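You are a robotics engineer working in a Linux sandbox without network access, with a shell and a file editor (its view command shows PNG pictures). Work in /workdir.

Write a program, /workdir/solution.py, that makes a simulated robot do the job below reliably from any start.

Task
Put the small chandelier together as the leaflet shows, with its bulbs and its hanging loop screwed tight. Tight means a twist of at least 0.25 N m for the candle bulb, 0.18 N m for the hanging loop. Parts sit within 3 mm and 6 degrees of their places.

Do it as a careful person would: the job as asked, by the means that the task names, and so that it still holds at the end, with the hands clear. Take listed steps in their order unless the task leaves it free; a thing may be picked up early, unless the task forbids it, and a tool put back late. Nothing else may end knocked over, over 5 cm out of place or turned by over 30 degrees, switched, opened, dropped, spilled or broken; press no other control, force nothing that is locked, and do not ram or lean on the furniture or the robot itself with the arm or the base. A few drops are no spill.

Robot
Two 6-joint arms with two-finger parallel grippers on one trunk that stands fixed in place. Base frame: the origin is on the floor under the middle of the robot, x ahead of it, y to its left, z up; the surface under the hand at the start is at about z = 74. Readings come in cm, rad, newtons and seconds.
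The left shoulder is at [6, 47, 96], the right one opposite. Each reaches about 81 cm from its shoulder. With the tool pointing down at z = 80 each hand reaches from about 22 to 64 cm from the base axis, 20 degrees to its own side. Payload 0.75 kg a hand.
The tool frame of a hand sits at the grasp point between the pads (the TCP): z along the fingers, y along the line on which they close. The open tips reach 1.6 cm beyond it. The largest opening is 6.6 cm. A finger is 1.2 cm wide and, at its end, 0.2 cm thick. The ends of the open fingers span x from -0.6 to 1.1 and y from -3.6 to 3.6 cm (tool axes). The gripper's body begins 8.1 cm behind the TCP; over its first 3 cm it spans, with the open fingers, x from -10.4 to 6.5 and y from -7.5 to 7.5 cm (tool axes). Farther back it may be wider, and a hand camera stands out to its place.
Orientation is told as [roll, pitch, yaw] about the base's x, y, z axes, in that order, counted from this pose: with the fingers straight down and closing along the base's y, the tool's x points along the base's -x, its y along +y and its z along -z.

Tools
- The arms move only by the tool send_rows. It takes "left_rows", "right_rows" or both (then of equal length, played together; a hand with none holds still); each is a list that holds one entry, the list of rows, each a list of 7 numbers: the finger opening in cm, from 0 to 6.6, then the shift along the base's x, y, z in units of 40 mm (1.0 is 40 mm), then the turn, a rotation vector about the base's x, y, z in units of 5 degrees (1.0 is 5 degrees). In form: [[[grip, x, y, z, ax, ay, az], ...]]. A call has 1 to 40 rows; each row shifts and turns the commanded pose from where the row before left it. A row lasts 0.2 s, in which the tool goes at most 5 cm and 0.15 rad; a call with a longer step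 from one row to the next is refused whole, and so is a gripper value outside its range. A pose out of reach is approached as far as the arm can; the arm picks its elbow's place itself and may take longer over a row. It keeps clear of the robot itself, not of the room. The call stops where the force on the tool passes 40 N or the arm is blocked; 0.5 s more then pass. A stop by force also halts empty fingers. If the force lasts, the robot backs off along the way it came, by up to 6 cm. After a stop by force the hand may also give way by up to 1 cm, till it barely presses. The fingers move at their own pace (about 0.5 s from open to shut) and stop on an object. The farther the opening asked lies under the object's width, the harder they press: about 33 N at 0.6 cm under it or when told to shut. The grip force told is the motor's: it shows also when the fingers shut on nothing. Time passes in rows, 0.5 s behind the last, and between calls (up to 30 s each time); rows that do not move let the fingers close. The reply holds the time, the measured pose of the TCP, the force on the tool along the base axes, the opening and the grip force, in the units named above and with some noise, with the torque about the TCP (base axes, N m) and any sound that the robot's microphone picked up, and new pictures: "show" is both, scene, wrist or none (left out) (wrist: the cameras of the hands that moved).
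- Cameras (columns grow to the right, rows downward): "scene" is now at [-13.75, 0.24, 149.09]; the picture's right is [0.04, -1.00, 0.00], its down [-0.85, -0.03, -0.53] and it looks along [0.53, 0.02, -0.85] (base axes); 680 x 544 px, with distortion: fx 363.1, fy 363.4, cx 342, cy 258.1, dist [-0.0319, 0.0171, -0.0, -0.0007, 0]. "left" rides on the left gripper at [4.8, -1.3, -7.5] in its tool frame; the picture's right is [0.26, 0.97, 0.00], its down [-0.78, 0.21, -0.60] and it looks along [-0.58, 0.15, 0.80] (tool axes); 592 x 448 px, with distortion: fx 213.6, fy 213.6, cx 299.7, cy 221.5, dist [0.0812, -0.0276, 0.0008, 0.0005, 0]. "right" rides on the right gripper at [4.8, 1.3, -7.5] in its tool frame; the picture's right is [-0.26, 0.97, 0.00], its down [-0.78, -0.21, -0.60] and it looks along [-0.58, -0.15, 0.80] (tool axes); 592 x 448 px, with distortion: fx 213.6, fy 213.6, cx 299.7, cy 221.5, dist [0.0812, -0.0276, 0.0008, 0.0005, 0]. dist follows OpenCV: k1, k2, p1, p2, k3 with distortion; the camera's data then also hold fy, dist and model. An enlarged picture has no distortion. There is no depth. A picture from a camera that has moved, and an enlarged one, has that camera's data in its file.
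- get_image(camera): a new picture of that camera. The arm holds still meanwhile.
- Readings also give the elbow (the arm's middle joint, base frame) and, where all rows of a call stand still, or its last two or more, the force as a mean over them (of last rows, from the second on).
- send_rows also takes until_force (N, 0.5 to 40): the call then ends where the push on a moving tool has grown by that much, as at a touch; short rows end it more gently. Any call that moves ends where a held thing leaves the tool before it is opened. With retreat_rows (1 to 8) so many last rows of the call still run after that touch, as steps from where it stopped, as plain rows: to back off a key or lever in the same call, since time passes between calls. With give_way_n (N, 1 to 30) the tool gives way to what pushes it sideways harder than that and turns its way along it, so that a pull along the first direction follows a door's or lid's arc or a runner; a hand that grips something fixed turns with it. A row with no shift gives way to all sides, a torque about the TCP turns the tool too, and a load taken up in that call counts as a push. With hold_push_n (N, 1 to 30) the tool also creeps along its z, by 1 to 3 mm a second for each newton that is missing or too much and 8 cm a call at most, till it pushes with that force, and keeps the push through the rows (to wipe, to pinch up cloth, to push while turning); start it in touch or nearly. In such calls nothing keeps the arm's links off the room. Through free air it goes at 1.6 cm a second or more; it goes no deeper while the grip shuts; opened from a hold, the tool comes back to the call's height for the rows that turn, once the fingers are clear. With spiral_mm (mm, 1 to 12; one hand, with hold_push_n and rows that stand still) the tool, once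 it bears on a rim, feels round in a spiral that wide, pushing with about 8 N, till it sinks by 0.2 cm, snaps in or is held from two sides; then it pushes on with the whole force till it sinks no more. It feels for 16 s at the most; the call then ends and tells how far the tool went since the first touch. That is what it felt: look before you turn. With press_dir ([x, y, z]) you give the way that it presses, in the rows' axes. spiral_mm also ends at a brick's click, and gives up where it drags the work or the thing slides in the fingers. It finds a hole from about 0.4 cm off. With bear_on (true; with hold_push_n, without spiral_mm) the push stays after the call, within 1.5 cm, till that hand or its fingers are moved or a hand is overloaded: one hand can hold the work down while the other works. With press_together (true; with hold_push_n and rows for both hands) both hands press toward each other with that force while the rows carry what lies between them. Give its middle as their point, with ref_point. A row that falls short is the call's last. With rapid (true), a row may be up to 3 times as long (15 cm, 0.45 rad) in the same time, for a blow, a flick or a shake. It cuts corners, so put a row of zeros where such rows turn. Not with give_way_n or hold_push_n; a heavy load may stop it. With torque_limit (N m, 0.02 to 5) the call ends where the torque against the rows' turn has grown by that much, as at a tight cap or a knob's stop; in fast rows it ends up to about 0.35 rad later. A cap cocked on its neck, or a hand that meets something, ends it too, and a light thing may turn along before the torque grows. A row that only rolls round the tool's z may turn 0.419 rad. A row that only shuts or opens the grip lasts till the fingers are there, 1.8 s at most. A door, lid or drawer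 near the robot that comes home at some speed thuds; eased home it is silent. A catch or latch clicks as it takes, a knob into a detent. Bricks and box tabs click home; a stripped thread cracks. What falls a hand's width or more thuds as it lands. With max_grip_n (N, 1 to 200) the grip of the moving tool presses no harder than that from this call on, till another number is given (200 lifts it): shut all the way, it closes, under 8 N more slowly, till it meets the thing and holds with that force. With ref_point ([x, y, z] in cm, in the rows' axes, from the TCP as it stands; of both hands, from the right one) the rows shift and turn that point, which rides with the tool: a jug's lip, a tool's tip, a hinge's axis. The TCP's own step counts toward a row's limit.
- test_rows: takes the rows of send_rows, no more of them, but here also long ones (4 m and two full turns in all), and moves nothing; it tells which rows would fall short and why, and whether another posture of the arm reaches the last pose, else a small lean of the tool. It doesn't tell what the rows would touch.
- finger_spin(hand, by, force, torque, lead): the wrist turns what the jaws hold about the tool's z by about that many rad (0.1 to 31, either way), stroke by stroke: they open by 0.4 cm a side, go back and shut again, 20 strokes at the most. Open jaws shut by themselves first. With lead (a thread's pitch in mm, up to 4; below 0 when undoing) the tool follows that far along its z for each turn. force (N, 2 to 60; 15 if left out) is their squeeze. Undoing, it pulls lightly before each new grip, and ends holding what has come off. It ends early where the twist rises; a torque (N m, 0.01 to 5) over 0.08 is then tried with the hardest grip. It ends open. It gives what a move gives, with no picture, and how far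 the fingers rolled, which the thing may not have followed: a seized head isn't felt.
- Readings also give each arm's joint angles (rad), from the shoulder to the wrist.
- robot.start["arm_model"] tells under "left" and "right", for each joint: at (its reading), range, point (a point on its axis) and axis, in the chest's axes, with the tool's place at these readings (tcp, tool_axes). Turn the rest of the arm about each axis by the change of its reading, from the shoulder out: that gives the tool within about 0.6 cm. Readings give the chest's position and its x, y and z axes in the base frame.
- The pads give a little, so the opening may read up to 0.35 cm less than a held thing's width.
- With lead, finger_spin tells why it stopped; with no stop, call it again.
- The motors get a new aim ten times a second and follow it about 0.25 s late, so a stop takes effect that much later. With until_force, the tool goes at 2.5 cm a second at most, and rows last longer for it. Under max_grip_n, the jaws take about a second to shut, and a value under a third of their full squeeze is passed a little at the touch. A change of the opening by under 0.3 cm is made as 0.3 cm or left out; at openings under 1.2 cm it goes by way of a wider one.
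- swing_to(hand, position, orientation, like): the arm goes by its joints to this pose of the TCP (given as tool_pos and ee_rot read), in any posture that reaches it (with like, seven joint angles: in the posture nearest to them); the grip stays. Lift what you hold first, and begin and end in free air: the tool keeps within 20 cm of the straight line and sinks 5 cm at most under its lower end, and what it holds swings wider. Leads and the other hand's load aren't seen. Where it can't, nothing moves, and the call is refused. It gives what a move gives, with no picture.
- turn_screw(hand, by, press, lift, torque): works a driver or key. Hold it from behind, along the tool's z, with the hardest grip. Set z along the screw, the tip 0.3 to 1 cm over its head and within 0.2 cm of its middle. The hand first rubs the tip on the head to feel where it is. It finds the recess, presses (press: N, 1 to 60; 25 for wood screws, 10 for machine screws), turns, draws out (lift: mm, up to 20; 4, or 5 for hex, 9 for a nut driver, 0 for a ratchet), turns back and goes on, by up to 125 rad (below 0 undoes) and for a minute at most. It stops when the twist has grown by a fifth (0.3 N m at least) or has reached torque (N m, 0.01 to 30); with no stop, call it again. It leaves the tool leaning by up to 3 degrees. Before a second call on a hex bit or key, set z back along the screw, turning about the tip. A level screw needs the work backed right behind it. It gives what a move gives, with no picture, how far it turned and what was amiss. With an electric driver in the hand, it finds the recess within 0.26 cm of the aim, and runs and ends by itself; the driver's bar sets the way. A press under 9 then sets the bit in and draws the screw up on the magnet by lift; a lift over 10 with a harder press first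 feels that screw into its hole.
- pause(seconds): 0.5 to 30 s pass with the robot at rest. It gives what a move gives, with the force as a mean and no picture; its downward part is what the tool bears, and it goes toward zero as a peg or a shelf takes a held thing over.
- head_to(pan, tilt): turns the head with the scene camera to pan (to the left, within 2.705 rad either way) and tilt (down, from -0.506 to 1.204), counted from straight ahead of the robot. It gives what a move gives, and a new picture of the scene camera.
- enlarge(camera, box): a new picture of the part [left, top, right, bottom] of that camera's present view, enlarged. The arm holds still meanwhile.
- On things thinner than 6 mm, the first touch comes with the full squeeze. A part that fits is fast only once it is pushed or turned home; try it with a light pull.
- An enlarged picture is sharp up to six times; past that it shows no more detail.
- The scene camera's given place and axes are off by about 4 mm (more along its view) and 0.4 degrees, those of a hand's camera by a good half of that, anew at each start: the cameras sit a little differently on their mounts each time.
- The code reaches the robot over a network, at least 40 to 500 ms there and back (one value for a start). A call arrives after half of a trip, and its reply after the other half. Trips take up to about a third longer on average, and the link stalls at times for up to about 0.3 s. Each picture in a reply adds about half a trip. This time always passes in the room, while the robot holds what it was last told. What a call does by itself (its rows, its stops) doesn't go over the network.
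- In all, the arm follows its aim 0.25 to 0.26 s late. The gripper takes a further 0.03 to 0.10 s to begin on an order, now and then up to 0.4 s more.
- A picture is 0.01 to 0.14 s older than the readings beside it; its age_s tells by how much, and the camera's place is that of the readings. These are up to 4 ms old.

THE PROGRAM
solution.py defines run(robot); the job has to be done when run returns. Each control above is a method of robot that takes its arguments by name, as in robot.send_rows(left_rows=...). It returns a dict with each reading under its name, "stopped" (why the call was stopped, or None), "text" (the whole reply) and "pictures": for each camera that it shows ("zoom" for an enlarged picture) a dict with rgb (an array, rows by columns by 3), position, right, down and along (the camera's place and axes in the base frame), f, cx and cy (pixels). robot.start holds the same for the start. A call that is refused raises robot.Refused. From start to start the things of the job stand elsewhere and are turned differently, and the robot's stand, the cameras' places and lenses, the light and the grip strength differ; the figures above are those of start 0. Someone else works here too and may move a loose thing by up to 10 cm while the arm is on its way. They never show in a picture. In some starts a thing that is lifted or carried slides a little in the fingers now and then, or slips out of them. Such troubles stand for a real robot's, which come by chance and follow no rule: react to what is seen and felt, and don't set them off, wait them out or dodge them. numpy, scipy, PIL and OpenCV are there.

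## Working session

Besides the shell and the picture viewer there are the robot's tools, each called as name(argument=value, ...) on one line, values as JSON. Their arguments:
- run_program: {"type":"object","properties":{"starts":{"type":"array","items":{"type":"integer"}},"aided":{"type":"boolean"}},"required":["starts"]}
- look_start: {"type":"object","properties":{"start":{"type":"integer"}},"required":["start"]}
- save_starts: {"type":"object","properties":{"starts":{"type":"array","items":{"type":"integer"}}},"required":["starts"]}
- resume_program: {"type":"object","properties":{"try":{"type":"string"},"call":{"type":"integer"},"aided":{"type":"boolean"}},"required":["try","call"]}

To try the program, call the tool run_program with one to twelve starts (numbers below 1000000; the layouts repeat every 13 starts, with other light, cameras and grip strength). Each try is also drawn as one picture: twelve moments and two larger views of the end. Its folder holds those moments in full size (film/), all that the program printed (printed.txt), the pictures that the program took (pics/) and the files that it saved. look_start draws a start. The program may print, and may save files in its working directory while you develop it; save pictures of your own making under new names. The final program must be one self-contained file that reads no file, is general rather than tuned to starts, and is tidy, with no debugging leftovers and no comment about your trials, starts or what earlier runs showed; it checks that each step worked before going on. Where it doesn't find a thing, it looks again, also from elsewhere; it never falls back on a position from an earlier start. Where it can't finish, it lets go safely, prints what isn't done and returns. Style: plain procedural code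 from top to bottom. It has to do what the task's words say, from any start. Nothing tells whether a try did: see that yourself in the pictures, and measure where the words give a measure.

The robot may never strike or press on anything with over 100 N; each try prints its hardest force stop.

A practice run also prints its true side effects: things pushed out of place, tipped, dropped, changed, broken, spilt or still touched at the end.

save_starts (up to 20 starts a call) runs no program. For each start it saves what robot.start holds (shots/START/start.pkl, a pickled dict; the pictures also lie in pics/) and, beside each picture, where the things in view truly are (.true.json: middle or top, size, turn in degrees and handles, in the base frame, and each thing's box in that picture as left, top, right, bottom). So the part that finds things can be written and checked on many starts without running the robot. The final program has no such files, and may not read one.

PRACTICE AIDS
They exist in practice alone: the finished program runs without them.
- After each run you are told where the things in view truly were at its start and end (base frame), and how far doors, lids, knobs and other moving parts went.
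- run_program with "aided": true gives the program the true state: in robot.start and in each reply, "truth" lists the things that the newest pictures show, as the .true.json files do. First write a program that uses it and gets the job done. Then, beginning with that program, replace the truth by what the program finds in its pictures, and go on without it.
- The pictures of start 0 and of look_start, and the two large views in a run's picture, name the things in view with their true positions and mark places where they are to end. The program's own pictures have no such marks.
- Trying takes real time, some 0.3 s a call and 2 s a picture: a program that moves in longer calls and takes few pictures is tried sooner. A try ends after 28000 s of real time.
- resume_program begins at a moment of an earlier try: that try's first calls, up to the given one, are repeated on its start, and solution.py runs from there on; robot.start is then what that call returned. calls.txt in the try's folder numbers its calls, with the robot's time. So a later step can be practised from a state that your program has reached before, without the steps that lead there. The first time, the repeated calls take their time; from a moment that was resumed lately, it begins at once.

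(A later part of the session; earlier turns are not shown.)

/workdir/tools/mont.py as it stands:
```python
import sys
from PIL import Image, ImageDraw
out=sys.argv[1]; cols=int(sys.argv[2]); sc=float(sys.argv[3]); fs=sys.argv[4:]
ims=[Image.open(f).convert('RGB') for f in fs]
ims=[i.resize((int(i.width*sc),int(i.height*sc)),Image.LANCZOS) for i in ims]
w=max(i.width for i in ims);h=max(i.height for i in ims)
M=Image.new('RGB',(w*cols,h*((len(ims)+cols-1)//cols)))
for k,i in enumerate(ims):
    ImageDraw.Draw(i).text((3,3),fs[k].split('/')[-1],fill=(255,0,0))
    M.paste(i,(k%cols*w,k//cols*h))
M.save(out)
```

run_program(starts=[105,106,107,108,109,110,111,112,113,114,115,116], aided=true)

```text
start 105: the program ran to its end; ended at 45 s after 18 calls; force stops 0; side effects: none; picture: runs/008_start105/film.png
truly, at the start (base frame, cm): chandelier frame middle [58.5, 14.5, 81.9], turned -88.0 degrees; shade cup middle [34.5, 12.5, 74.8], turned 85.0 degrees; opal shade middle [50.5, 32.7, 78.9], turned -178.0 degrees; shade cup middle [33.2, 37.3, 74.8], turned 33.0 degrees; opal shade middle [55.3, 51.3, 78.9], turned -86.0 degrees; shade cup middle [61.0, 39.3, 74.8], turned 56.0 degrees; opal shade middle [74.4, 34.1, 78.9], turned -87.0 degrees; stem sleeve middle [38.0, 4.9, 78.0], turned -155.0 degrees; stem collar middle [37.0, -19.4, 75.0], turned 20.0 degrees; candle bulb middle [51.9, -17.8, 75.6], turned -141.0 degrees; candle bulb middle [56.0, -2.6, 75.7], turned -93.0 degrees; candle bulb middle [37.4, -9.4, 75.6], turned -169.0 degrees; hanging loop middle [33.9, -0.5, 74.9], turned 88.0 degrees; bulb block middle [53.5, -9.5, 75.1], turned 0.0 degrees
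truly, at the end (base frame, cm): chandelier frame middle [58.5, 14.5, 81.9], turned -88.0 degrees; shade cup middle [34.5, 12.5, 74.8], turned 85.0 degrees; opal shade middle [50.5, 32.7, 78.9], turned -178.0 degrees; shade cup middle [33.2, 37.3, 74.8], turned 33.0 degrees; opal shade middle [55.3, 51.3, 78.9], turned -86.0 degrees; shade cup middle [61.0, 39.3, 74.8], turned 56.0 degrees; opal shade middle [74.4, 34.1, 78.9], turned -87.0 degrees; stem sleeve middle [38.0, 4.9, 78.0], turned -155.0 degrees; stem collar middle [37.0, -19.4, 75.0], turned 20.0 degrees; candle bulb middle [51.9, -17.8, 75.6], turned -141.0 degrees; candle bulb middle [56.0, -2.6, 75.7], turned -93.0 degrees; candle bulb middle [37.4, -9.4, 75.6], turned -169.0 degrees; hanging loop middle [33.9, -0.5, 74.9], turned 88.0 degrees

start 106: the program ran to its end; ended at 42 s after 18 calls; force stops 0; side effects: none; picture: runs/008_start106/film.png
truly, at the start (base frame, cm): chandelier frame middle [39.4, 3.0, 81.9], turned -127.0 degrees; shade cup middle [61.3, 21.5, 74.8], turned 87.0 degrees; opal shade middle [74.3, 39.4, 78.9], turned 126.0 degrees; shade cup middle [43.4, 29.1, 74.8], turned 63.0 degrees; opal shade middle [56.2, 33.9, 78.9], turned 32.0 degrees; shade cup middle [62.9, 9.6, 74.8], turned -96.0 degrees; opal shade middle [36.8, 42.3, 78.9], turned -3.0 degrees; stem sleeve middle [37.9, -27.1, 78.0], turned -2.0 degrees; stem collar middle [56.3, -40.1, 75.0], turned 103.0 degrees; candle bulb middle [33.0, -19.2, 75.6], turned 84.0 degrees; candle bulb middle [62.8, -5.4, 75.6], turned 95.0 degrees; candle bulb middle [53.9, -28.6, 75.6], turned 58.0 degrees; hanging loop middle [39.6, -35.9, 74.9], turned -175.0 degrees; bulb block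 middle [48.5, -19.5, 75.1], turned 0.0 degrees
truly, at the end (base frame, cm): chandelier frame middle [39.4, 3.0, 81.9], turned -127.0 degrees; shade cup middle [61.3, 21.5, 74.8], turned 87.0 degrees; opal shade middle [74.3, 39.4, 78.9], turned 126.0 degrees; shade cup middle [43.4, 29.1, 74.8], turned 63.0 degrees; opal shade middle [56.2, 33.9, 78.9], turned 32.0 degrees; shade cup middle [62.9, 9.6, 74.8], turned -96.0 degrees; opal shade middle [36.8, 42.3, 78.9], turned -3.0 degrees; stem sleeve middle [37.9, -27.1, 78.0], turned -2.0 degrees; stem collar middle [56.3, -40.1, 75.0], turned 103.0 degrees; candle bulb middle [33.0, -19.2, 75.6], turned 84.0 degrees; candle bulb middle [62.8, -5.4, 75.6], turned 95.0 degrees; candle bulb middle [53.9, -28.6, 75.6], turned 58.0 degrees; hanging loop middle [39.6, -35.9, 74.9], turned -175.0 degrees; bulb block middle [48.5, -19.5, 75.1], turned 0.0 degrees

start 107: the program ran to its end; ended at 51 s after 18 calls; force stops 0; side effects: none; picture: runs/008_start107/film.png
truly, at the start (base frame, cm): chandelier frame middle [58.4, -0.7, 81.9], turned -90.0 degrees; shade cup middle [38.1, 17.4, 74.8], turned -32.0 degrees; opal shade middle [51.2, 21.0, 78.9], turned 138.0 degrees; shade cup middle [66.5, 19.6, 74.8], turned -104.0 degrees; opal shade middle [28.5, 19.1, 78.9], turned 23.0 degrees; shade cup middle [51.8, 34.0, 74.8], turned -172.0 degrees; opal shade middle [66.6, 30.1, 78.9], turned -130.0 degrees; stem sleeve middle [47.6, -32.0, 78.0], turned -59.0 degrees; stem collar middle [57.3, -35.3, 75.0], turned 107.0 degrees; candle bulb middle [43.3, -7.4, 75.6], turned 111.0 degrees; candle bulb middle [40.2, 9.5, 75.6], turned 42.0 degrees; candle bulb middle [38.3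, -0.5, 75.6], turned -116.0 degrees; hanging loop middle [34.9, -12.1, 74.9], turned -102.0 degrees; bulb block middle [53.5, -19.5, 75.1], turned 0.0 degrees
truly, at the end (base frame, cm): chandelier frame middle [58.4, -0.7, 81.9], turned -90.0 degrees; shade cup middle [38.1, 17.4, 74.8], turned -32.0 degrees; opal shade middle [51.2, 21.0, 78.9], turned 138.0 degrees; shade cup middle [66.5, 19.6, 74.8], turned -104.0 degrees; opal shade middle [28.5, 19.1, 78.9], turned 23.0 degrees; shade cup middle [51.8, 34.0, 74.8], turned -172.0 degrees; opal shade middle [66.6, 30.1, 78.9], turned -130.0 degrees; stem sleeve middle [47.6, -32.0, 78.0], turned -59.0 degrees; stem collar middle [57.3, -35.3, 75.0], turned 107.0 degrees; candle bulb middle [43.3, -7.4, 75.6], turned 111.0 degrees; candle bulb middle [40.2, 9.5, 75.6], turned 42.0 degrees; candle bulb middle [38.3, -0.5, 75.6], turned -116.0 degrees; hanging loop middle [34.9, -12.1, 74.9], turned -102.0 degrees

start 108: the program ran to its end; ended at 45 s after 18 calls; force stops 0; side effects: none; picture: runs/008_start108/film.png
truly, at the start (base frame, cm): chandelier frame middle [52.4, 18.7, 81.9], turned -92.0 degrees; shade cup middle [43.9, 40.2, 74.8], turned 75.0 degrees; opal shade middle [33.9, 21.5, 78.9], turned -1.0 degrees; shade cup middle [28.3, 29.7, 74.8], turned 161.0 degrees; opal shade middle [58.3, 41.1, 78.9], turned -134.0 degrees; shade cup middle [59.2, 51.3, 74.8], turned 11.0 degrees; opal shade middle [73.9, 44.5, 78.9], turned 94.0 degrees; stem sleeve middle [34.8, 8.8, 78.0], turned -24.0 degrees; stem collar middle [52.3, -11.7, 75.0], turned -158.0 degrees; candle bulb middle [46.5, -27.3, 75.6], turned -159.0 degrees; candle bulb middle [32.1,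 -4.1, 75.6], turned -4.0 degrees; candle bulb middle [68.3, 23.5, 75.6], turned 66.0 degrees; hanging loop middle [59.4, -21.9, 74.9], turned -95.0 degrees; bulb block middle [48.5, -4.5, 75.1], turned 0.0 degrees
truly, at the end (base frame, cm): chandelier frame middle [52.4, 18.7, 81.9], turned -92.0 degrees; shade cup middle [43.9, 40.2, 74.8], turned 75.0 degrees; opal shade middle [33.9, 21.5, 78.9], turned -1.0 degrees; shade cup middle [28.3, 29.7, 74.8], turned 161.0 degrees; opal shade middle [58.3, 41.1, 78.9], turned -134.0 degrees; shade cup middle [59.2, 51.3, 74.8], turned 11.0 degrees; opal shade middle [73.9, 44.5, 78.9], turned 94.0 degrees; stem sleeve middle [34.8, 8.8, 78.0], turned -24.0 degrees; stem collar middle [52.3, -11.7, 75.0], turned -158.0 degrees; candle bulb middle [46.5, -27.3, 75.6], turned -159.0 degrees; candle bulb middle [32.1, -4.1, 75.6], turned -4.0 degrees; candle bulb middle [68.3, 23.5, 75.6], turned 66.0 degrees; hanging loop middle [59.4, -21.9, 74.9], turned -95.0 degrees

start 109: the program ran to its end; ended at 48 s after 18 calls; force stops 0; side effects: none; picture: runs/008_start109/film.png
truly, at the start (base frame, cm): chandelier frame middle [36.4, 13.6, 81.9], turned 151.0 degrees; shade cup middle [46.4, 35.6, 74.8], turned -33.0 degrees; opal shade middle [46.0, 50.9, 78.9], turned -145.0 degrees; shade cup middle [71.7, 28.9, 74.8], turned 99.0 degrees; opal shade middle [59.8, 47.2, 78.9], turned -97.0 degrees; shade cup middle [66.2, 19.2, 74.8], turned -44.0 degrees; opal shade middle [57.3, 37.8, 78.9], turned -8.0 degrees; stem sleeve middle [32.8, -17.1, 78.0], turned -25.0 degrees; stem collar middle [57.7, -16.4, 75.0], turned -97.0 degrees; candle bulb middle [39.9, -23.2, 75.6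], turned -35.0 degrees; candle bulb middle [63.2, -29.3, 75.7], turned 150.0 degrees; candle bulb middle [59.0, 3.9, 75.6], turned 24.0 degrees; hanging loop middle [35.9, -8.8, 74.9], turned -43.0 degrees; bulb block middle [53.5, -9.5, 75.1], turned 0.0 degrees
truly, at the end (base frame, cm): chandelier frame middle [36.4, 13.6, 81.9], turned 151.0 degrees; shade cup middle [46.4, 35.6, 74.8], turned -33.0 degrees; opal shade middle [46.0, 50.9, 78.9], turned -145.0 degrees; shade cup middle [71.7, 28.9, 74.8], turned 99.0 degrees; opal shade middle [59.8, 47.2, 78.9], turned -97.0 degrees; shade cup middle [66.2, 19.2, 74.8], turned -44.0 degrees; opal shade middle [57.3, 37.8, 78.9], turned -8.0 degrees; stem sleeve middle [32.8, -17.1, 78.0], turned -25.0 degrees; stem collar middle [57.7, -16.4, 75.0], turned -97.0 degrees; candle bulb middle [39.9, -23.2, 75.6], turned -35.0 degrees; candle bulb middle [63.2, -29.3, 75.7], turned 150.0 degrees; candle bulb middle [59.0, 3.9, 75.6], turned 24.0 degrees; hanging loop middle [35.9, -8.8, 74.9], turned -43.0 degrees

start 110: the program ran to its end; ended at 49 s after 18 calls; force stops 0; side effects: none; picture: runs/008_start110/film.png
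truly, at the start (base frame, cm): chandelier frame middle [59.9, 5.0, 81.9], turned -88.0 degrees; shade cup middle [59.9, 29.8, 74.8], turned -29.0 degrees; opal shade middle [41.9, 34.8, 78.9], turned 179.0 degrees; shade cup middle [32.4, 15.2, 74.8], turned 111.0 degrees; opal shade middle [41.1, -5.9, 78.9], turned 102.0 degrees; shade cup middle [72.5, 24.8, 74.8], turned 96.0 degrees; opal shade middle [74.1, 41.2, 78.9], turned 23.0 degrees; stem sleeve middle [62.8, -41.6, 78.0], turned -24.0 degrees; stem collar middle [53.7, -28.4, 75.0], turned 157.0 degrees; candle bulb middle [44.4, 19.3, 75.6], turned 131.0 degrees; candle bulb middle [62.9, -33.7, 75.6], turned -38.0 degrees; candle bulb middle [25.9, -13.9, 75.6], turned 169.0 degrees; hanging loop middle [46.0, -36.9, 74.9], turned -109.0 degrees; bulb block middle [53.5, -19.5, 75.1], turned 0.0 degrees
truly, at the end (base frame, cm): chandelier frame middle [59.9, 5.0, 81.9], turned -88.0 degrees; shade cup middle [59.9, 29.8, 74.8], turned -29.0 degrees; opal shade middle [41.9, 34.8, 78.9], turned 179.0 degrees; shade cup middle [32.4, 15.2, 74.8], turned 111.0 degrees; opal shade middle [41.1, -5.9, 78.9], turned 102.0 degrees; shade cup middle [72.5, 24.8, 74.8], turned 96.0 degrees; opal shade middle [74.1, 41.2, 78.9], turned 23.0 degrees; stem sleeve middle [62.8, -41.6, 78.0], turned -24.0 degrees; stem collar middle [53.7, -28.4, 75.0], turned 157.0 degrees; candle bulb middle [44.4, 19.3, 75.6], turned 131.0 degrees; candle bulb middle [62.9, -33.7, 75.6], turned -38.0 degrees; candle bulb middle [25.9, -13.9, 75.6], turned 169.0 degrees; hanging loop middle [46.0, -36.9, 74.9], turned -109.0 degrees

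start 111: the program ran to its end; ended at 45 s after 18 calls; force stops 0; side effects: none; picture: runs/008_start111/film.png
truly, at the start (base frame, cm): chandelier frame middle [38.2, 19.2, 81.9], turned -88.0 degrees; shade cup middle [35.8, 50.6, 74.8], turned -109.0 degrees; opal shade middle [57.9, 24.3, 78.9], turned 103.0 degrees; shade cup middle [66.9, 24.2, 74.8], turned -75.0 degrees; opal shade middle [43.5, 37.5, 78.9], turned -173.0 degrees; shade cup middle [74.6, 34.3, 74.8], turned -140.0 degrees; opal shade middle [75.7, 43.4, 78.9], turned -10.0 degrees; stem sleeve middle [64.9, 16.9, 78.0], turned 42.0 degrees; stem collar middle [27.4, -7.0, 75.0], turned -97.0 degrees; candle bulb middle [37.7, -27.0, 75.6], turned 6.0 degrees; candle bulb middle [35.6, -4.0, 75.6], turned 76.0 degrees; candle bulb middle [56.3, -14.5, 75.7], turned -40.0 degrees; hanging loop middle [48.1, -19.3, 74.9], turned 93.0 degrees; bulb block middle [48.5, -4.5, 75.1], turned 0.0 degrees
truly, at the end (base frame, cm): chandelier frame middle [38.2, 19.2, 81.9], turned -88.0 degrees; shade cup middle [35.8, 50.6, 74.8], turned -109.0 degrees; opal shade middle [57.9, 24.3, 78.9], turned 103.0 degrees; shade cup middle [66.9, 24.2, 74.8], turned -75.0 degrees; opal shade middle [43.5, 37.5, 78.9], turned -173.0 degrees; shade cup middle [74.6, 34.3, 74.8], turned -140.0 degrees; opal shade middle [75.7, 43.4, 78.9], turned -10.0 degrees; stem sleeve middle [64.9, 16.9, 78.0], turned 42.0 degrees; stem collar middle [27.4, -7.0, 75.0], turned -97.0 degrees; candle bulb middle [37.7, -27.0, 75.6], turned 6.0 degrees; candle bulb middle [35.6, -4.0, 75.6], turned 76.0 degrees; candle bulb middle [56.3, -14.5, 75.7], turned -40.0 degrees; hanging loop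 middle [48.1, -19.3, 74.9], turned 93.0 degrees

start 112: the program ran to its end; ended at 42 s after 18 calls; force stops 0; side effects: none; picture: runs/008_start112/film.png
truly, at the start (base frame, cm): chandelier frame middle [49.6, 2.8, 81.9], turned -168.0 degrees; shade cup middle [45.4, 23.2, 74.8], turned -106.0 degrees; opal shade middle [55.4, 31.6, 78.9], turned 163.0 degrees; shade cup middle [57.0, 21.3, 74.8], turned -100.0 degrees; opal shade middle [35.9, 40.6, 78.9], turned -174.0 degrees; shade cup middle [66.8, 25.6, 74.8], turned -137.0 degrees; opal shade middle [68.0, 39.7, 78.9], turned 106.0 degrees; stem sleeve middle [34.5, -15.5, 78.0], turned 87.0 degrees; stem collar middle [48.2, -31.4, 75.0], turned -102.0 degrees; candle bulb middle [30.3, -32.4, 75.6], turned -53.0 degrees; candle bulb middle [59.9, -34.9, 75.6], turned 66.0 degrees; candle bulb middle [70.3, 15.2, 75.6], turned -45.0 degrees; hanging loop middle [59.6, -27.1, 74.9], turned -69.0 degrees; bulb block middle [53.5, -19.5, 75.1], turned 0.0 degrees
truly, at the end (base frame, cm): chandelier frame middle [49.6, 2.8, 81.9], turned -168.0 degrees; shade cup middle [45.4, 23.2, 74.8], turned -106.0 degrees; opal shade middle [55.4, 31.6, 78.9], turned 163.0 degrees; shade cup middle [57.0, 21.3, 74.8], turned -100.0 degrees; opal shade middle [35.9, 40.6, 78.9], turned -174.0 degrees; shade cup middle [66.8, 25.6, 74.8], turned -137.0 degrees; opal shade middle [68.0, 39.7, 78.9], turned 106.0 degrees; stem sleeve middle [34.5, -15.5, 78.0], turned 87.0 degrees; stem collar middle [48.2, -31.4, 75.0], turned -102.0 degrees; candle bulb middle [30.3, -32.4, 75.6], turned -53.0 degrees; candle bulb middle [59.9, -34.9, 75.6], turned 66.0 degrees; candle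 bulb middle [70.3, 15.2, 75.6], turned -45.0 degrees; hanging loop middle [59.6, -27.1, 74.9], turned -69.0 degrees

start 113: the program ran to its end; ended at 49 s after 18 calls; force stops 0; side effects: none; picture: runs/008_start113/film.png
truly, at the start (base frame, cm): chandelier frame middle [63.1, 6.3, 81.9], turned -91.0 degrees; shade cup middle [44.1, -5.5, 74.8], turned -93.0 degrees; opal shade middle [70.7, 25.6, 78.9], turned -104.0 degrees; shade cup middle [42.4, 23.2, 74.8], turned -142.0 degrees; opal shade middle [49.5, 50.1, 78.9], turned 177.0 degrees; shade cup middle [67.7, 34.8, 74.8], turned 165.0 degrees; opal shade middle [56.3, 33.7, 78.9], turned -156.0 degrees; stem sleeve middle [71.6, -10.3, 78.0], turned -126.0 degrees; stem collar middle [67.5, -28.1, 75.0], turned 48.0 degrees; candle bulb middle [47.6, -17.6, 75.6], turned -112.0 degrees; candle bulb middle [50.9, -24.0, 75.6], turned 48.0 degrees; candle bulb middle [42.8, -23.7, 75.6], turned 177.0 degrees; hanging loop middle [57.2, -25.0, 74.9], turned 38.0 degrees; bulb block middle [58.5, -14.5, 75.1], turned 0.0 degrees
truly, at the end (base frame, cm): chandelier frame middle [63.1, 6.3, 81.9], turned -91.0 degrees; shade cup middle [44.1, -5.5, 74.8], turned -93.0 degrees; opal shade middle [70.7, 25.6, 78.9], turned -104.0 degrees; shade cup middle [42.4, 23.2, 74.8], turned -142.0 degrees; opal shade middle [49.5, 50.1, 78.9], turned 177.0 degrees; shade cup middle [67.7, 34.8, 74.8], turned 165.0 degrees; opal shade middle [56.3, 33.7, 78.9], turned -156.0 degrees; stem sleeve middle [71.6, -10.3, 78.0], turned -126.0 degrees; stem collar middle [67.5, -28.1, 75.0], turned 48.0 degrees; candle bulb middle [47.6, -17.6, 75.6], turned -112.0 degrees; candle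 bulb middle [50.9, -24.0, 75.6], turned 48.0 degrees; candle bulb middle [42.8, -23.7, 75.6], turned 177.0 degrees; hanging loop middle [57.2, -25.0, 74.9], turned 38.0 degrees

start 114: the program ran to its end; ended at 45 s after 18 calls; force stops 0; side effects: none; picture: runs/008_start114/film.png
truly, at the start (base frame, cm): chandelier frame middle [56.5, -12.3, 81.9], turned 4.0 degrees; shade cup middle [32.7, -9.2, 74.8], turned -28.0 degrees; opal shade middle [47.6, 25.5, 78.9], turned 83.0 degrees; shade cup middle [36.3, 10.8, 74.8], turned 131.0 degrees; opal shade middle [67.3, 11.7, 78.9], turned 59.0 degrees; shade cup middle [38.4, 22.0, 74.8], turned 137.0 degrees; opal shade middle [72.0, 29.8, 78.9], turned -172.0 degrees; stem sleeve middle [55.3, -35.7, 78.0], turned -137.0 degrees; stem collar middle [37.3, -24.0, 75.0], turned 113.0 degrees; candle bulb middle [50.2, -45.4, 75.6], turned -62.0 degrees; candle bulb middle [62.0, -37.8, 75.6], turned 47.0 degrees; candle bulb middle [36.3, -35.3, 75.6], turned -144.0 degrees; hanging loop middle [37.5, -1.5, 74.9], turned 1.0 degrees; bulb block middle [53.5, -29.5, 75.1], turned 0.0 degrees; leaflet middle [81.7, -38.8, 87.3], turned -87.0 degrees
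truly, at the end (base frame, cm): chandelier frame middle [56.5, -12.3, 81.9], turned 4.0 degrees; shade cup middle [32.7, -9.2, 74.8], turned -28.0 degrees; opal shade middle [47.6, 25.5, 78.9], turned 83.0 degrees; shade cup middle [36.3, 10.8, 74.8], turned 131.0 degrees; opal shade middle [67.3, 11.7, 78.9], turned 59.0 degrees; shade cup middle [38.4, 22.0, 74.8], turned 137.0 degrees; opal shade middle [72.0, 29.8, 78.9], turned -172.0 degrees; stem sleeve middle [55.3, -35.7, 78.0], turned -137.0 degrees; stem collar middle [37.3, -24.0, 75.0], turned 113.0 degrees; candle bulb middle [50.2, -45.4, 75.6], turned -62.0 degrees; candle bulb middle [62.0, -37.8, 75.6], turned 47.0 degrees; candle bulb middle [36.3, -35.3, 75.6], turned -144.0 degrees; hanging loop middle [37.5, -1.5, 74.9], turned 1.0 degrees; bulb block middle [53.5, -29.5, 75.1], turned 0.0 degrees

start 115: the program ran to its end; ended at 46 s after 18 calls; force stops 0; side effects: none; picture: runs/008_start115/film.png
truly, at the start (base frame, cm): chandelier frame middle [50.7, 9.6, 81.9], turned 11.0 degrees; shade cup middle [36.0, 31.3, 74.8], turned 130.0 degrees; opal shade middle [62.2, 43.8, 78.9], turned -74.0 degrees; shade cup middle [49.3, 31.1, 74.8], turned 23.0 degrees; opal shade middle [45.3, 50.8, 78.9], turned -126.0 degrees; shade cup middle [59.8, 28.0, 74.8], turned -20.0 degrees; opal shade middle [75.3, 38.2, 78.9], turned 119.0 degrees; stem sleeve middle [49.9, -16.3, 78.0], turned -177.0 degrees; stem collar middle [68.2, -30.4, 75.0], turned -19.0 degrees; candle bulb middle [40.3, -24.4, 75.7], turned 143.0 degrees; candle bulb middle [61.7, -18.9, 75.7], turned 48.0 degrees; candle bulb middle [51.2, -26.7, 75.6], turned -28.0 degrees; hanging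 loop middle [58.6, -30.1, 74.9], turned 103.0 degrees; bulb block middle [53.5, -9.5, 75.1], turned 0.0 degrees
truly, at the end (base frame, cm): chandelier frame middle [50.7, 9.6, 81.9], turned 11.0 degrees; shade cup middle [36.0, 31.3, 74.8], turned 130.0 degrees; opal shade middle [62.2, 43.8, 78.9], turned -74.0 degrees; shade cup middle [49.3, 31.1, 74.8], turned 23.0 degrees; opal shade middle [45.3, 50.8, 78.9], turned -126.0 degrees; shade cup middle [59.8, 28.0, 74.8], turned -20.0 degrees; opal shade middle [75.3, 38.2, 78.9], turned 119.0 degrees; stem sleeve middle [49.9, -16.3, 78.0], turned -177.0 degrees; stem collar middle [68.2, -30.4, 75.0], turned -19.0 degrees; candle bulb middle [40.3, -24.4, 75.7], turned 143.0 degrees; candle bulb middle [61.7, -18.9, 75.7], turned 48.0 degrees; candle bulb middle [51.2, -26.7, 75.6], turned -28.0 degrees; hanging loop middle [58.6, -30.1, 74.9], turned 103.0 degrees

start 116: the program ran to its end; ended at 44 s after 18 calls; force stops 0; side effects: none; picture: runs/008_start116/film.png
truly, at the start (base frame, cm): chandelier frame middle [55.6, 22.7, 81.9], turned -86.0 degrees; shade cup middle [53.8, 42.2, 74.8], turned -106.0 degrees; opal shade middle [44.7, 56.1, 78.9], turned 72.0 degrees; shade cup middle [33.7, 26.2, 74.8], turned 62.0 degrees; opal shade middle [44.0, 45.2, 78.9], turned 145.0 degrees; shade cup middle [69.9, 45.4, 74.8], turned 107.0 degrees; opal shade middle [74.2, 32.0, 78.9], turned -164.0 degrees; stem sleeve middle [73.4, 25.3, 78.0], turned -177.0 degrees; stem collar middle [57.9, -17.3, 75.0], turned 148.0 degrees; candle bulb middle [48.1, -14.4, 75.6], turned 1.0 degrees; candle bulb middle [38.0, 9.8, 75.6], turned -22.0 degrees; candle bulb middle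 [32.6, 3.4, 75.6], turned 140.0 degrees; hanging loop middle [50.9, -7.1, 74.9], turned -68.0 degrees; bulb block middle [53.5, 0.5, 75.1], turned 0.0 degrees
truly, at the end (base frame, cm): chandelier frame middle [55.6, 22.7, 81.9], turned -86.0 degrees; shade cup middle [53.8, 42.2, 74.8], turned -106.0 degrees; opal shade middle [44.7, 56.1, 78.9], turned 72.0 degrees; shade cup middle [33.7, 26.2, 74.8], turned 62.0 degrees; opal shade middle [44.0, 45.2, 78.9], turned 145.0 degrees; shade cup middle [69.9, 45.4, 74.8], turned 107.0 degrees; opal shade middle [74.2, 32.0, 78.9], turned -164.0 degrees; stem sleeve middle [73.4, 25.3, 78.0], turned -177.0 degrees; stem collar middle [57.9, -17.3, 75.0], turned 148.0 degrees; candle bulb middle [48.1, -14.4, 75.6], turned 1.0 degrees; candle bulb middle [38.0, 9.8, 75.6], turned -22.0 degrees; candle bulb middle [32.6, 3.4, 75.6], turned 140.0 degrees; hanging loop middle [50.9, -7.1, 74.9], turned -68.0 degrees
```

```bash
cd /workdir && ls runs/008_start105/pics | grep png | tr '\n' ' '; python tools/mont.py tmp/m1.png 3 0.9 runs/008_start113/pics/00[456]_zoom.png runs/008_start116/pics/00[456]_zoom.png; ls runs/003_start0/pics | grep png | tr '\n' ' '
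```

```text
000_left.png 000_right.png 000_scene.png 003_scene.png 004_zoom.png 005_zoom.png 006_zoom.png 007_left.png 008_left.png 010_left.png 011_left.png 013_zoom.png 015_right.png 017_right.png 018_right.png 020_right.png 022_zoom.png 000_left.png 000_right.png 000_scene.png 003_scene.png 004_zoom.png 005_zoom.png 006_zoom.png 007_zoom.png 008_zoom.png 009_zoom.png 010_zoom.png 011_zoom.png 012_zoom.png 013_zoom.png 
```

View /workdir/tmp/m1.png

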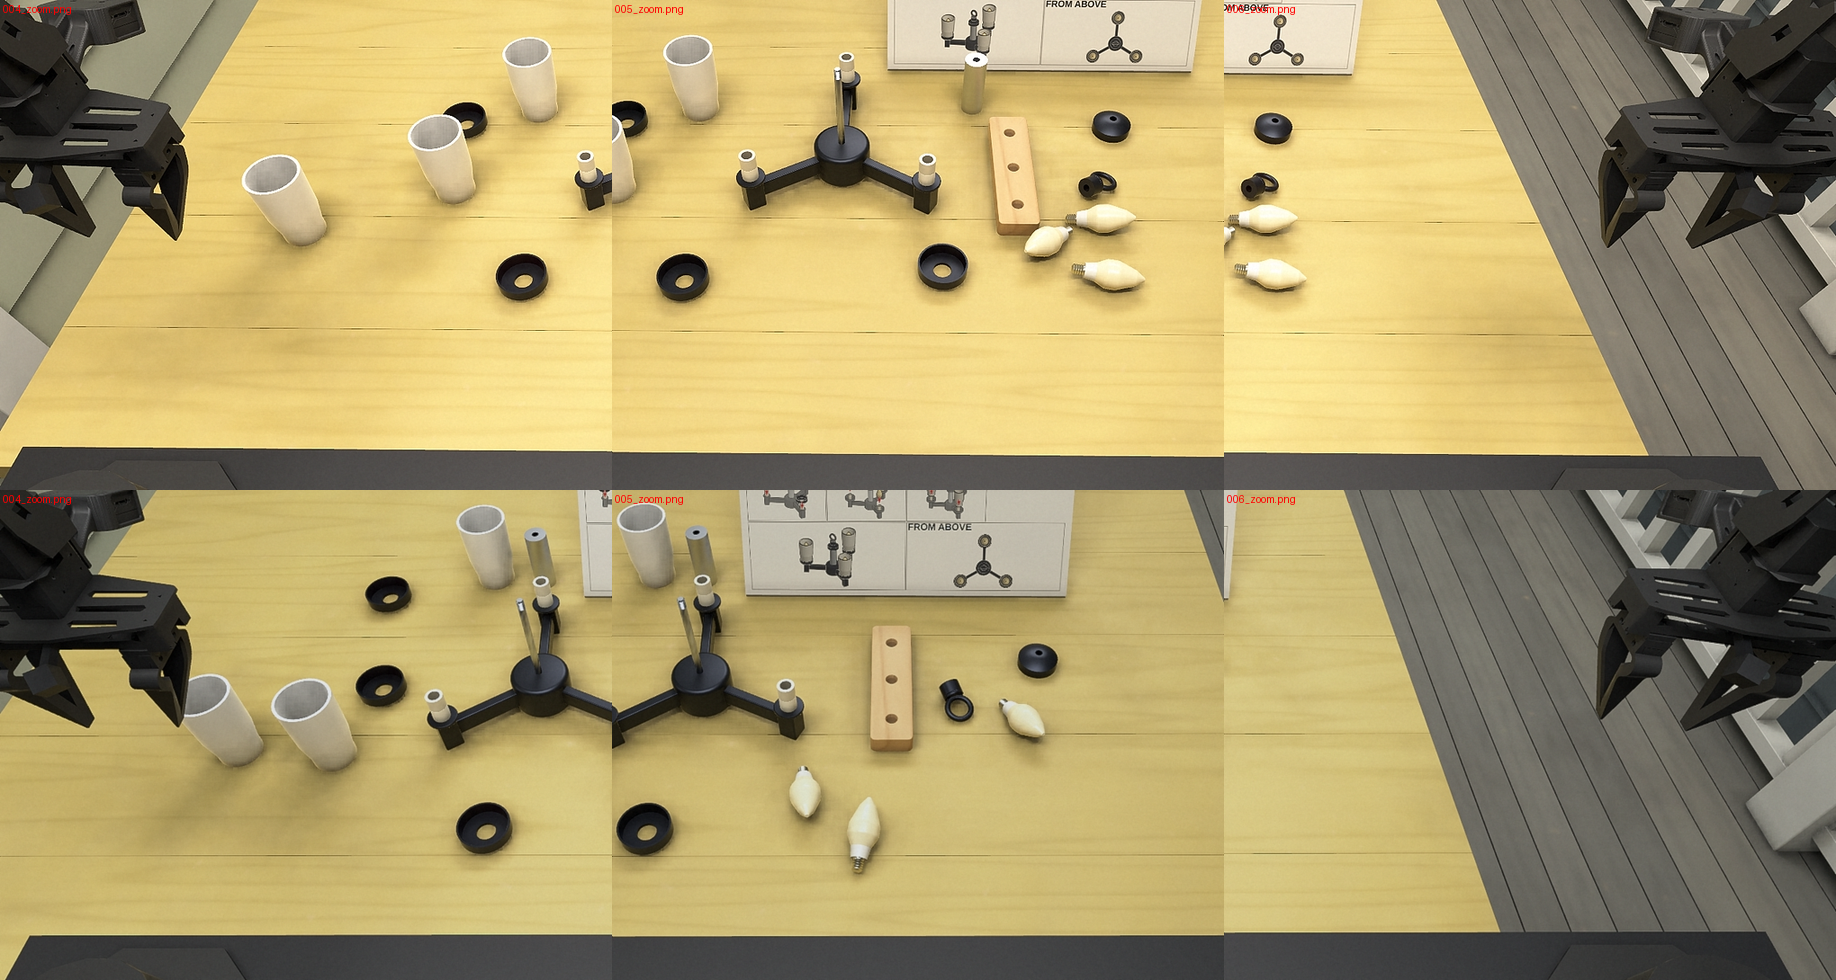

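```bash
cd /workdir && python - <<'E'
import json,pickle,numpy as np
np.set_printoptions(precision=2,suppress=True,linewidth=200)
for n in ('003_scene','004_zoom','005_zoom','013_zoom'):
    print(json.load(open(f'runs/008_start113/pics/{n}.json')))
for k,T in pickle.load(open('tmp/things0.pkl','rb')):
    if k in('bulb','loop'): print(k,T[:3,3],np.degrees(np.arccos(T[2,2])),T[2,:3])
L=pickle.load(open('runs/008_start114/log.pkl','rb'))
print([ (l[0],list(l[2].get('pictures',{}))) for l in L])
print([t for l in L for t in l[2].get('truth',[]) if t['name']=='leaflet'][:1])
print({t['name'] for l in L for t in l[2].get('truth',[])})
print(L[8][2]['text'][:1500])
E
```

```text
{'position': [-13.07, -0.0, 149.9], 'right': [0.0, -1.0, 0.0], 'down': [-0.7832, 0.0, -0.6217], 'along': [0.6217, 0.0, -0.7832], 'f': 305.2, 'cx': 342.0, 'cy': 258.1, 'fy': 305.5, 'dist': [-0.0319, 0.0171, -0.0, -0.0007, 0], 'model': 'radial', 'age_s': 0.033}
{'position': [-13.07, -0.0, 149.9], 'right': [-0.0001, -1.0, 0.0], 'down': [-0.7832, 0.0001, -0.6218], 'along': [0.6218, -0.0001, -0.7832], 'f': 929.5, 'cx': 810.0, 'cy': 274.4, 'age_s': 0.021}
{'position': [-13.07, -0.0, 149.9], 'right': [-0.0001, -1.0, 0.0], 'down': [-0.7832, 0.0001, -0.6218], 'along': [0.6218, -0.0001, -0.7832], 'f': 938.6, 'cx': 311.0, 'cy': 274.4, 'age_s': 0.02}
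{'position': [55.01, 23.75, 112.52], 'right': [0.8626, -0.0958, 0.4968], 'down': [-0.3425, -0.8332, 0.4341], 'along': [0.3723, -0.5446, -0.7515], 'f': 432.4, 'cx': 295.7, 'cy': 221.5, 'age_s': 0.043}
bulb [ 54.28 -13.34  74.46] 73.72585813192052 [-0.    0.96  0.28]
bulb [ 37.66 -11.05  75.68] 91.14004013206839 [ 0.    1.   -0.02]
bulb [ 54.14 -31.1   74.5 ] 73.98944172302856 [-0.    0.96  0.28]
loop [26.89  0.34 75.61] 106.1080428147426 [ 0.    0.96 -0.28]
[('start', []), ('swing_to', []), ('swing_to', []), ('head_to', ['scene']), ('enlarge', ['zoom']), ('enlarge', ['zoom']), ('enlarge', ['zoom']), ('send_rows', ['left']), ('send_rows', ['left']), ('send_rows', ['left']), ('send_rows', ['left']), ('enlarge', ['zoom']), ('send_rows', []), ('send_rows', ['right']), ('send_rows', ['right']), ('send_rows', ['right']), ('send_rows', ['right']), ('enlarge', ['zoom']), ('send_rows', [])]
[{'name': 'leaflet', 'centre': [81.7, -38.8, 87.3], 'size': [42.0, 19.3, 26.5], 'yaw': -87.0, 'tilt': 0, 'foot_top_z': [74.0, 100.5]}]
{'chandelier frame', 'hanging loop', 'opal shade', 'leaflet', 'candle bulb', 'shade cup', 'stem collar', 'bulb block', 'stem sleeve'}
time_s: 11.9
left_tool_pos: [33.47, 7.56, 103.71]
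left_ee_rot: [-0.63, 0.033, 0.097]
left_ft_force: [-5.8, 5.5, -2.7]
left_wrist_torque: [0.08, -0.09, -0.04]
left_grip_width: 6.6
left_grip_force: 0.1
left_joint angles: [0.799, 0.105, 0.0, 1.648, 0.499, 0.949, 0.703]
left_elbow: [12.29, 40.5, 125.2]
right_tool_pos: [27.97, -45.93, 101.68]
right_ee_rot: [-0.004, 0.016, 0.002]
right_ft_force: [5.5, 0.8, 2.4]
right_wrist_torque: [0.04, 0.21, -0.04]
right_grip_width: 6.6
right_grip_force: 0.2
right_joint angles: [0.051, -0.44, 0.0, 2.145, -0.002, 1.452, 0.049]
right_elbow: [-1.41, -47.38, 125.71]
left joints allow a turn about the tool's z of: [3.665, -2.269]
chest position: [0.01, 0.02, 96.0]
chest axes: [[1.0, 0.0, 0.0], [0.0, 1.0, 0.0], [0.0, 0.0, 1.0]]
head pan, tilt: [0.0, 0.901]
```

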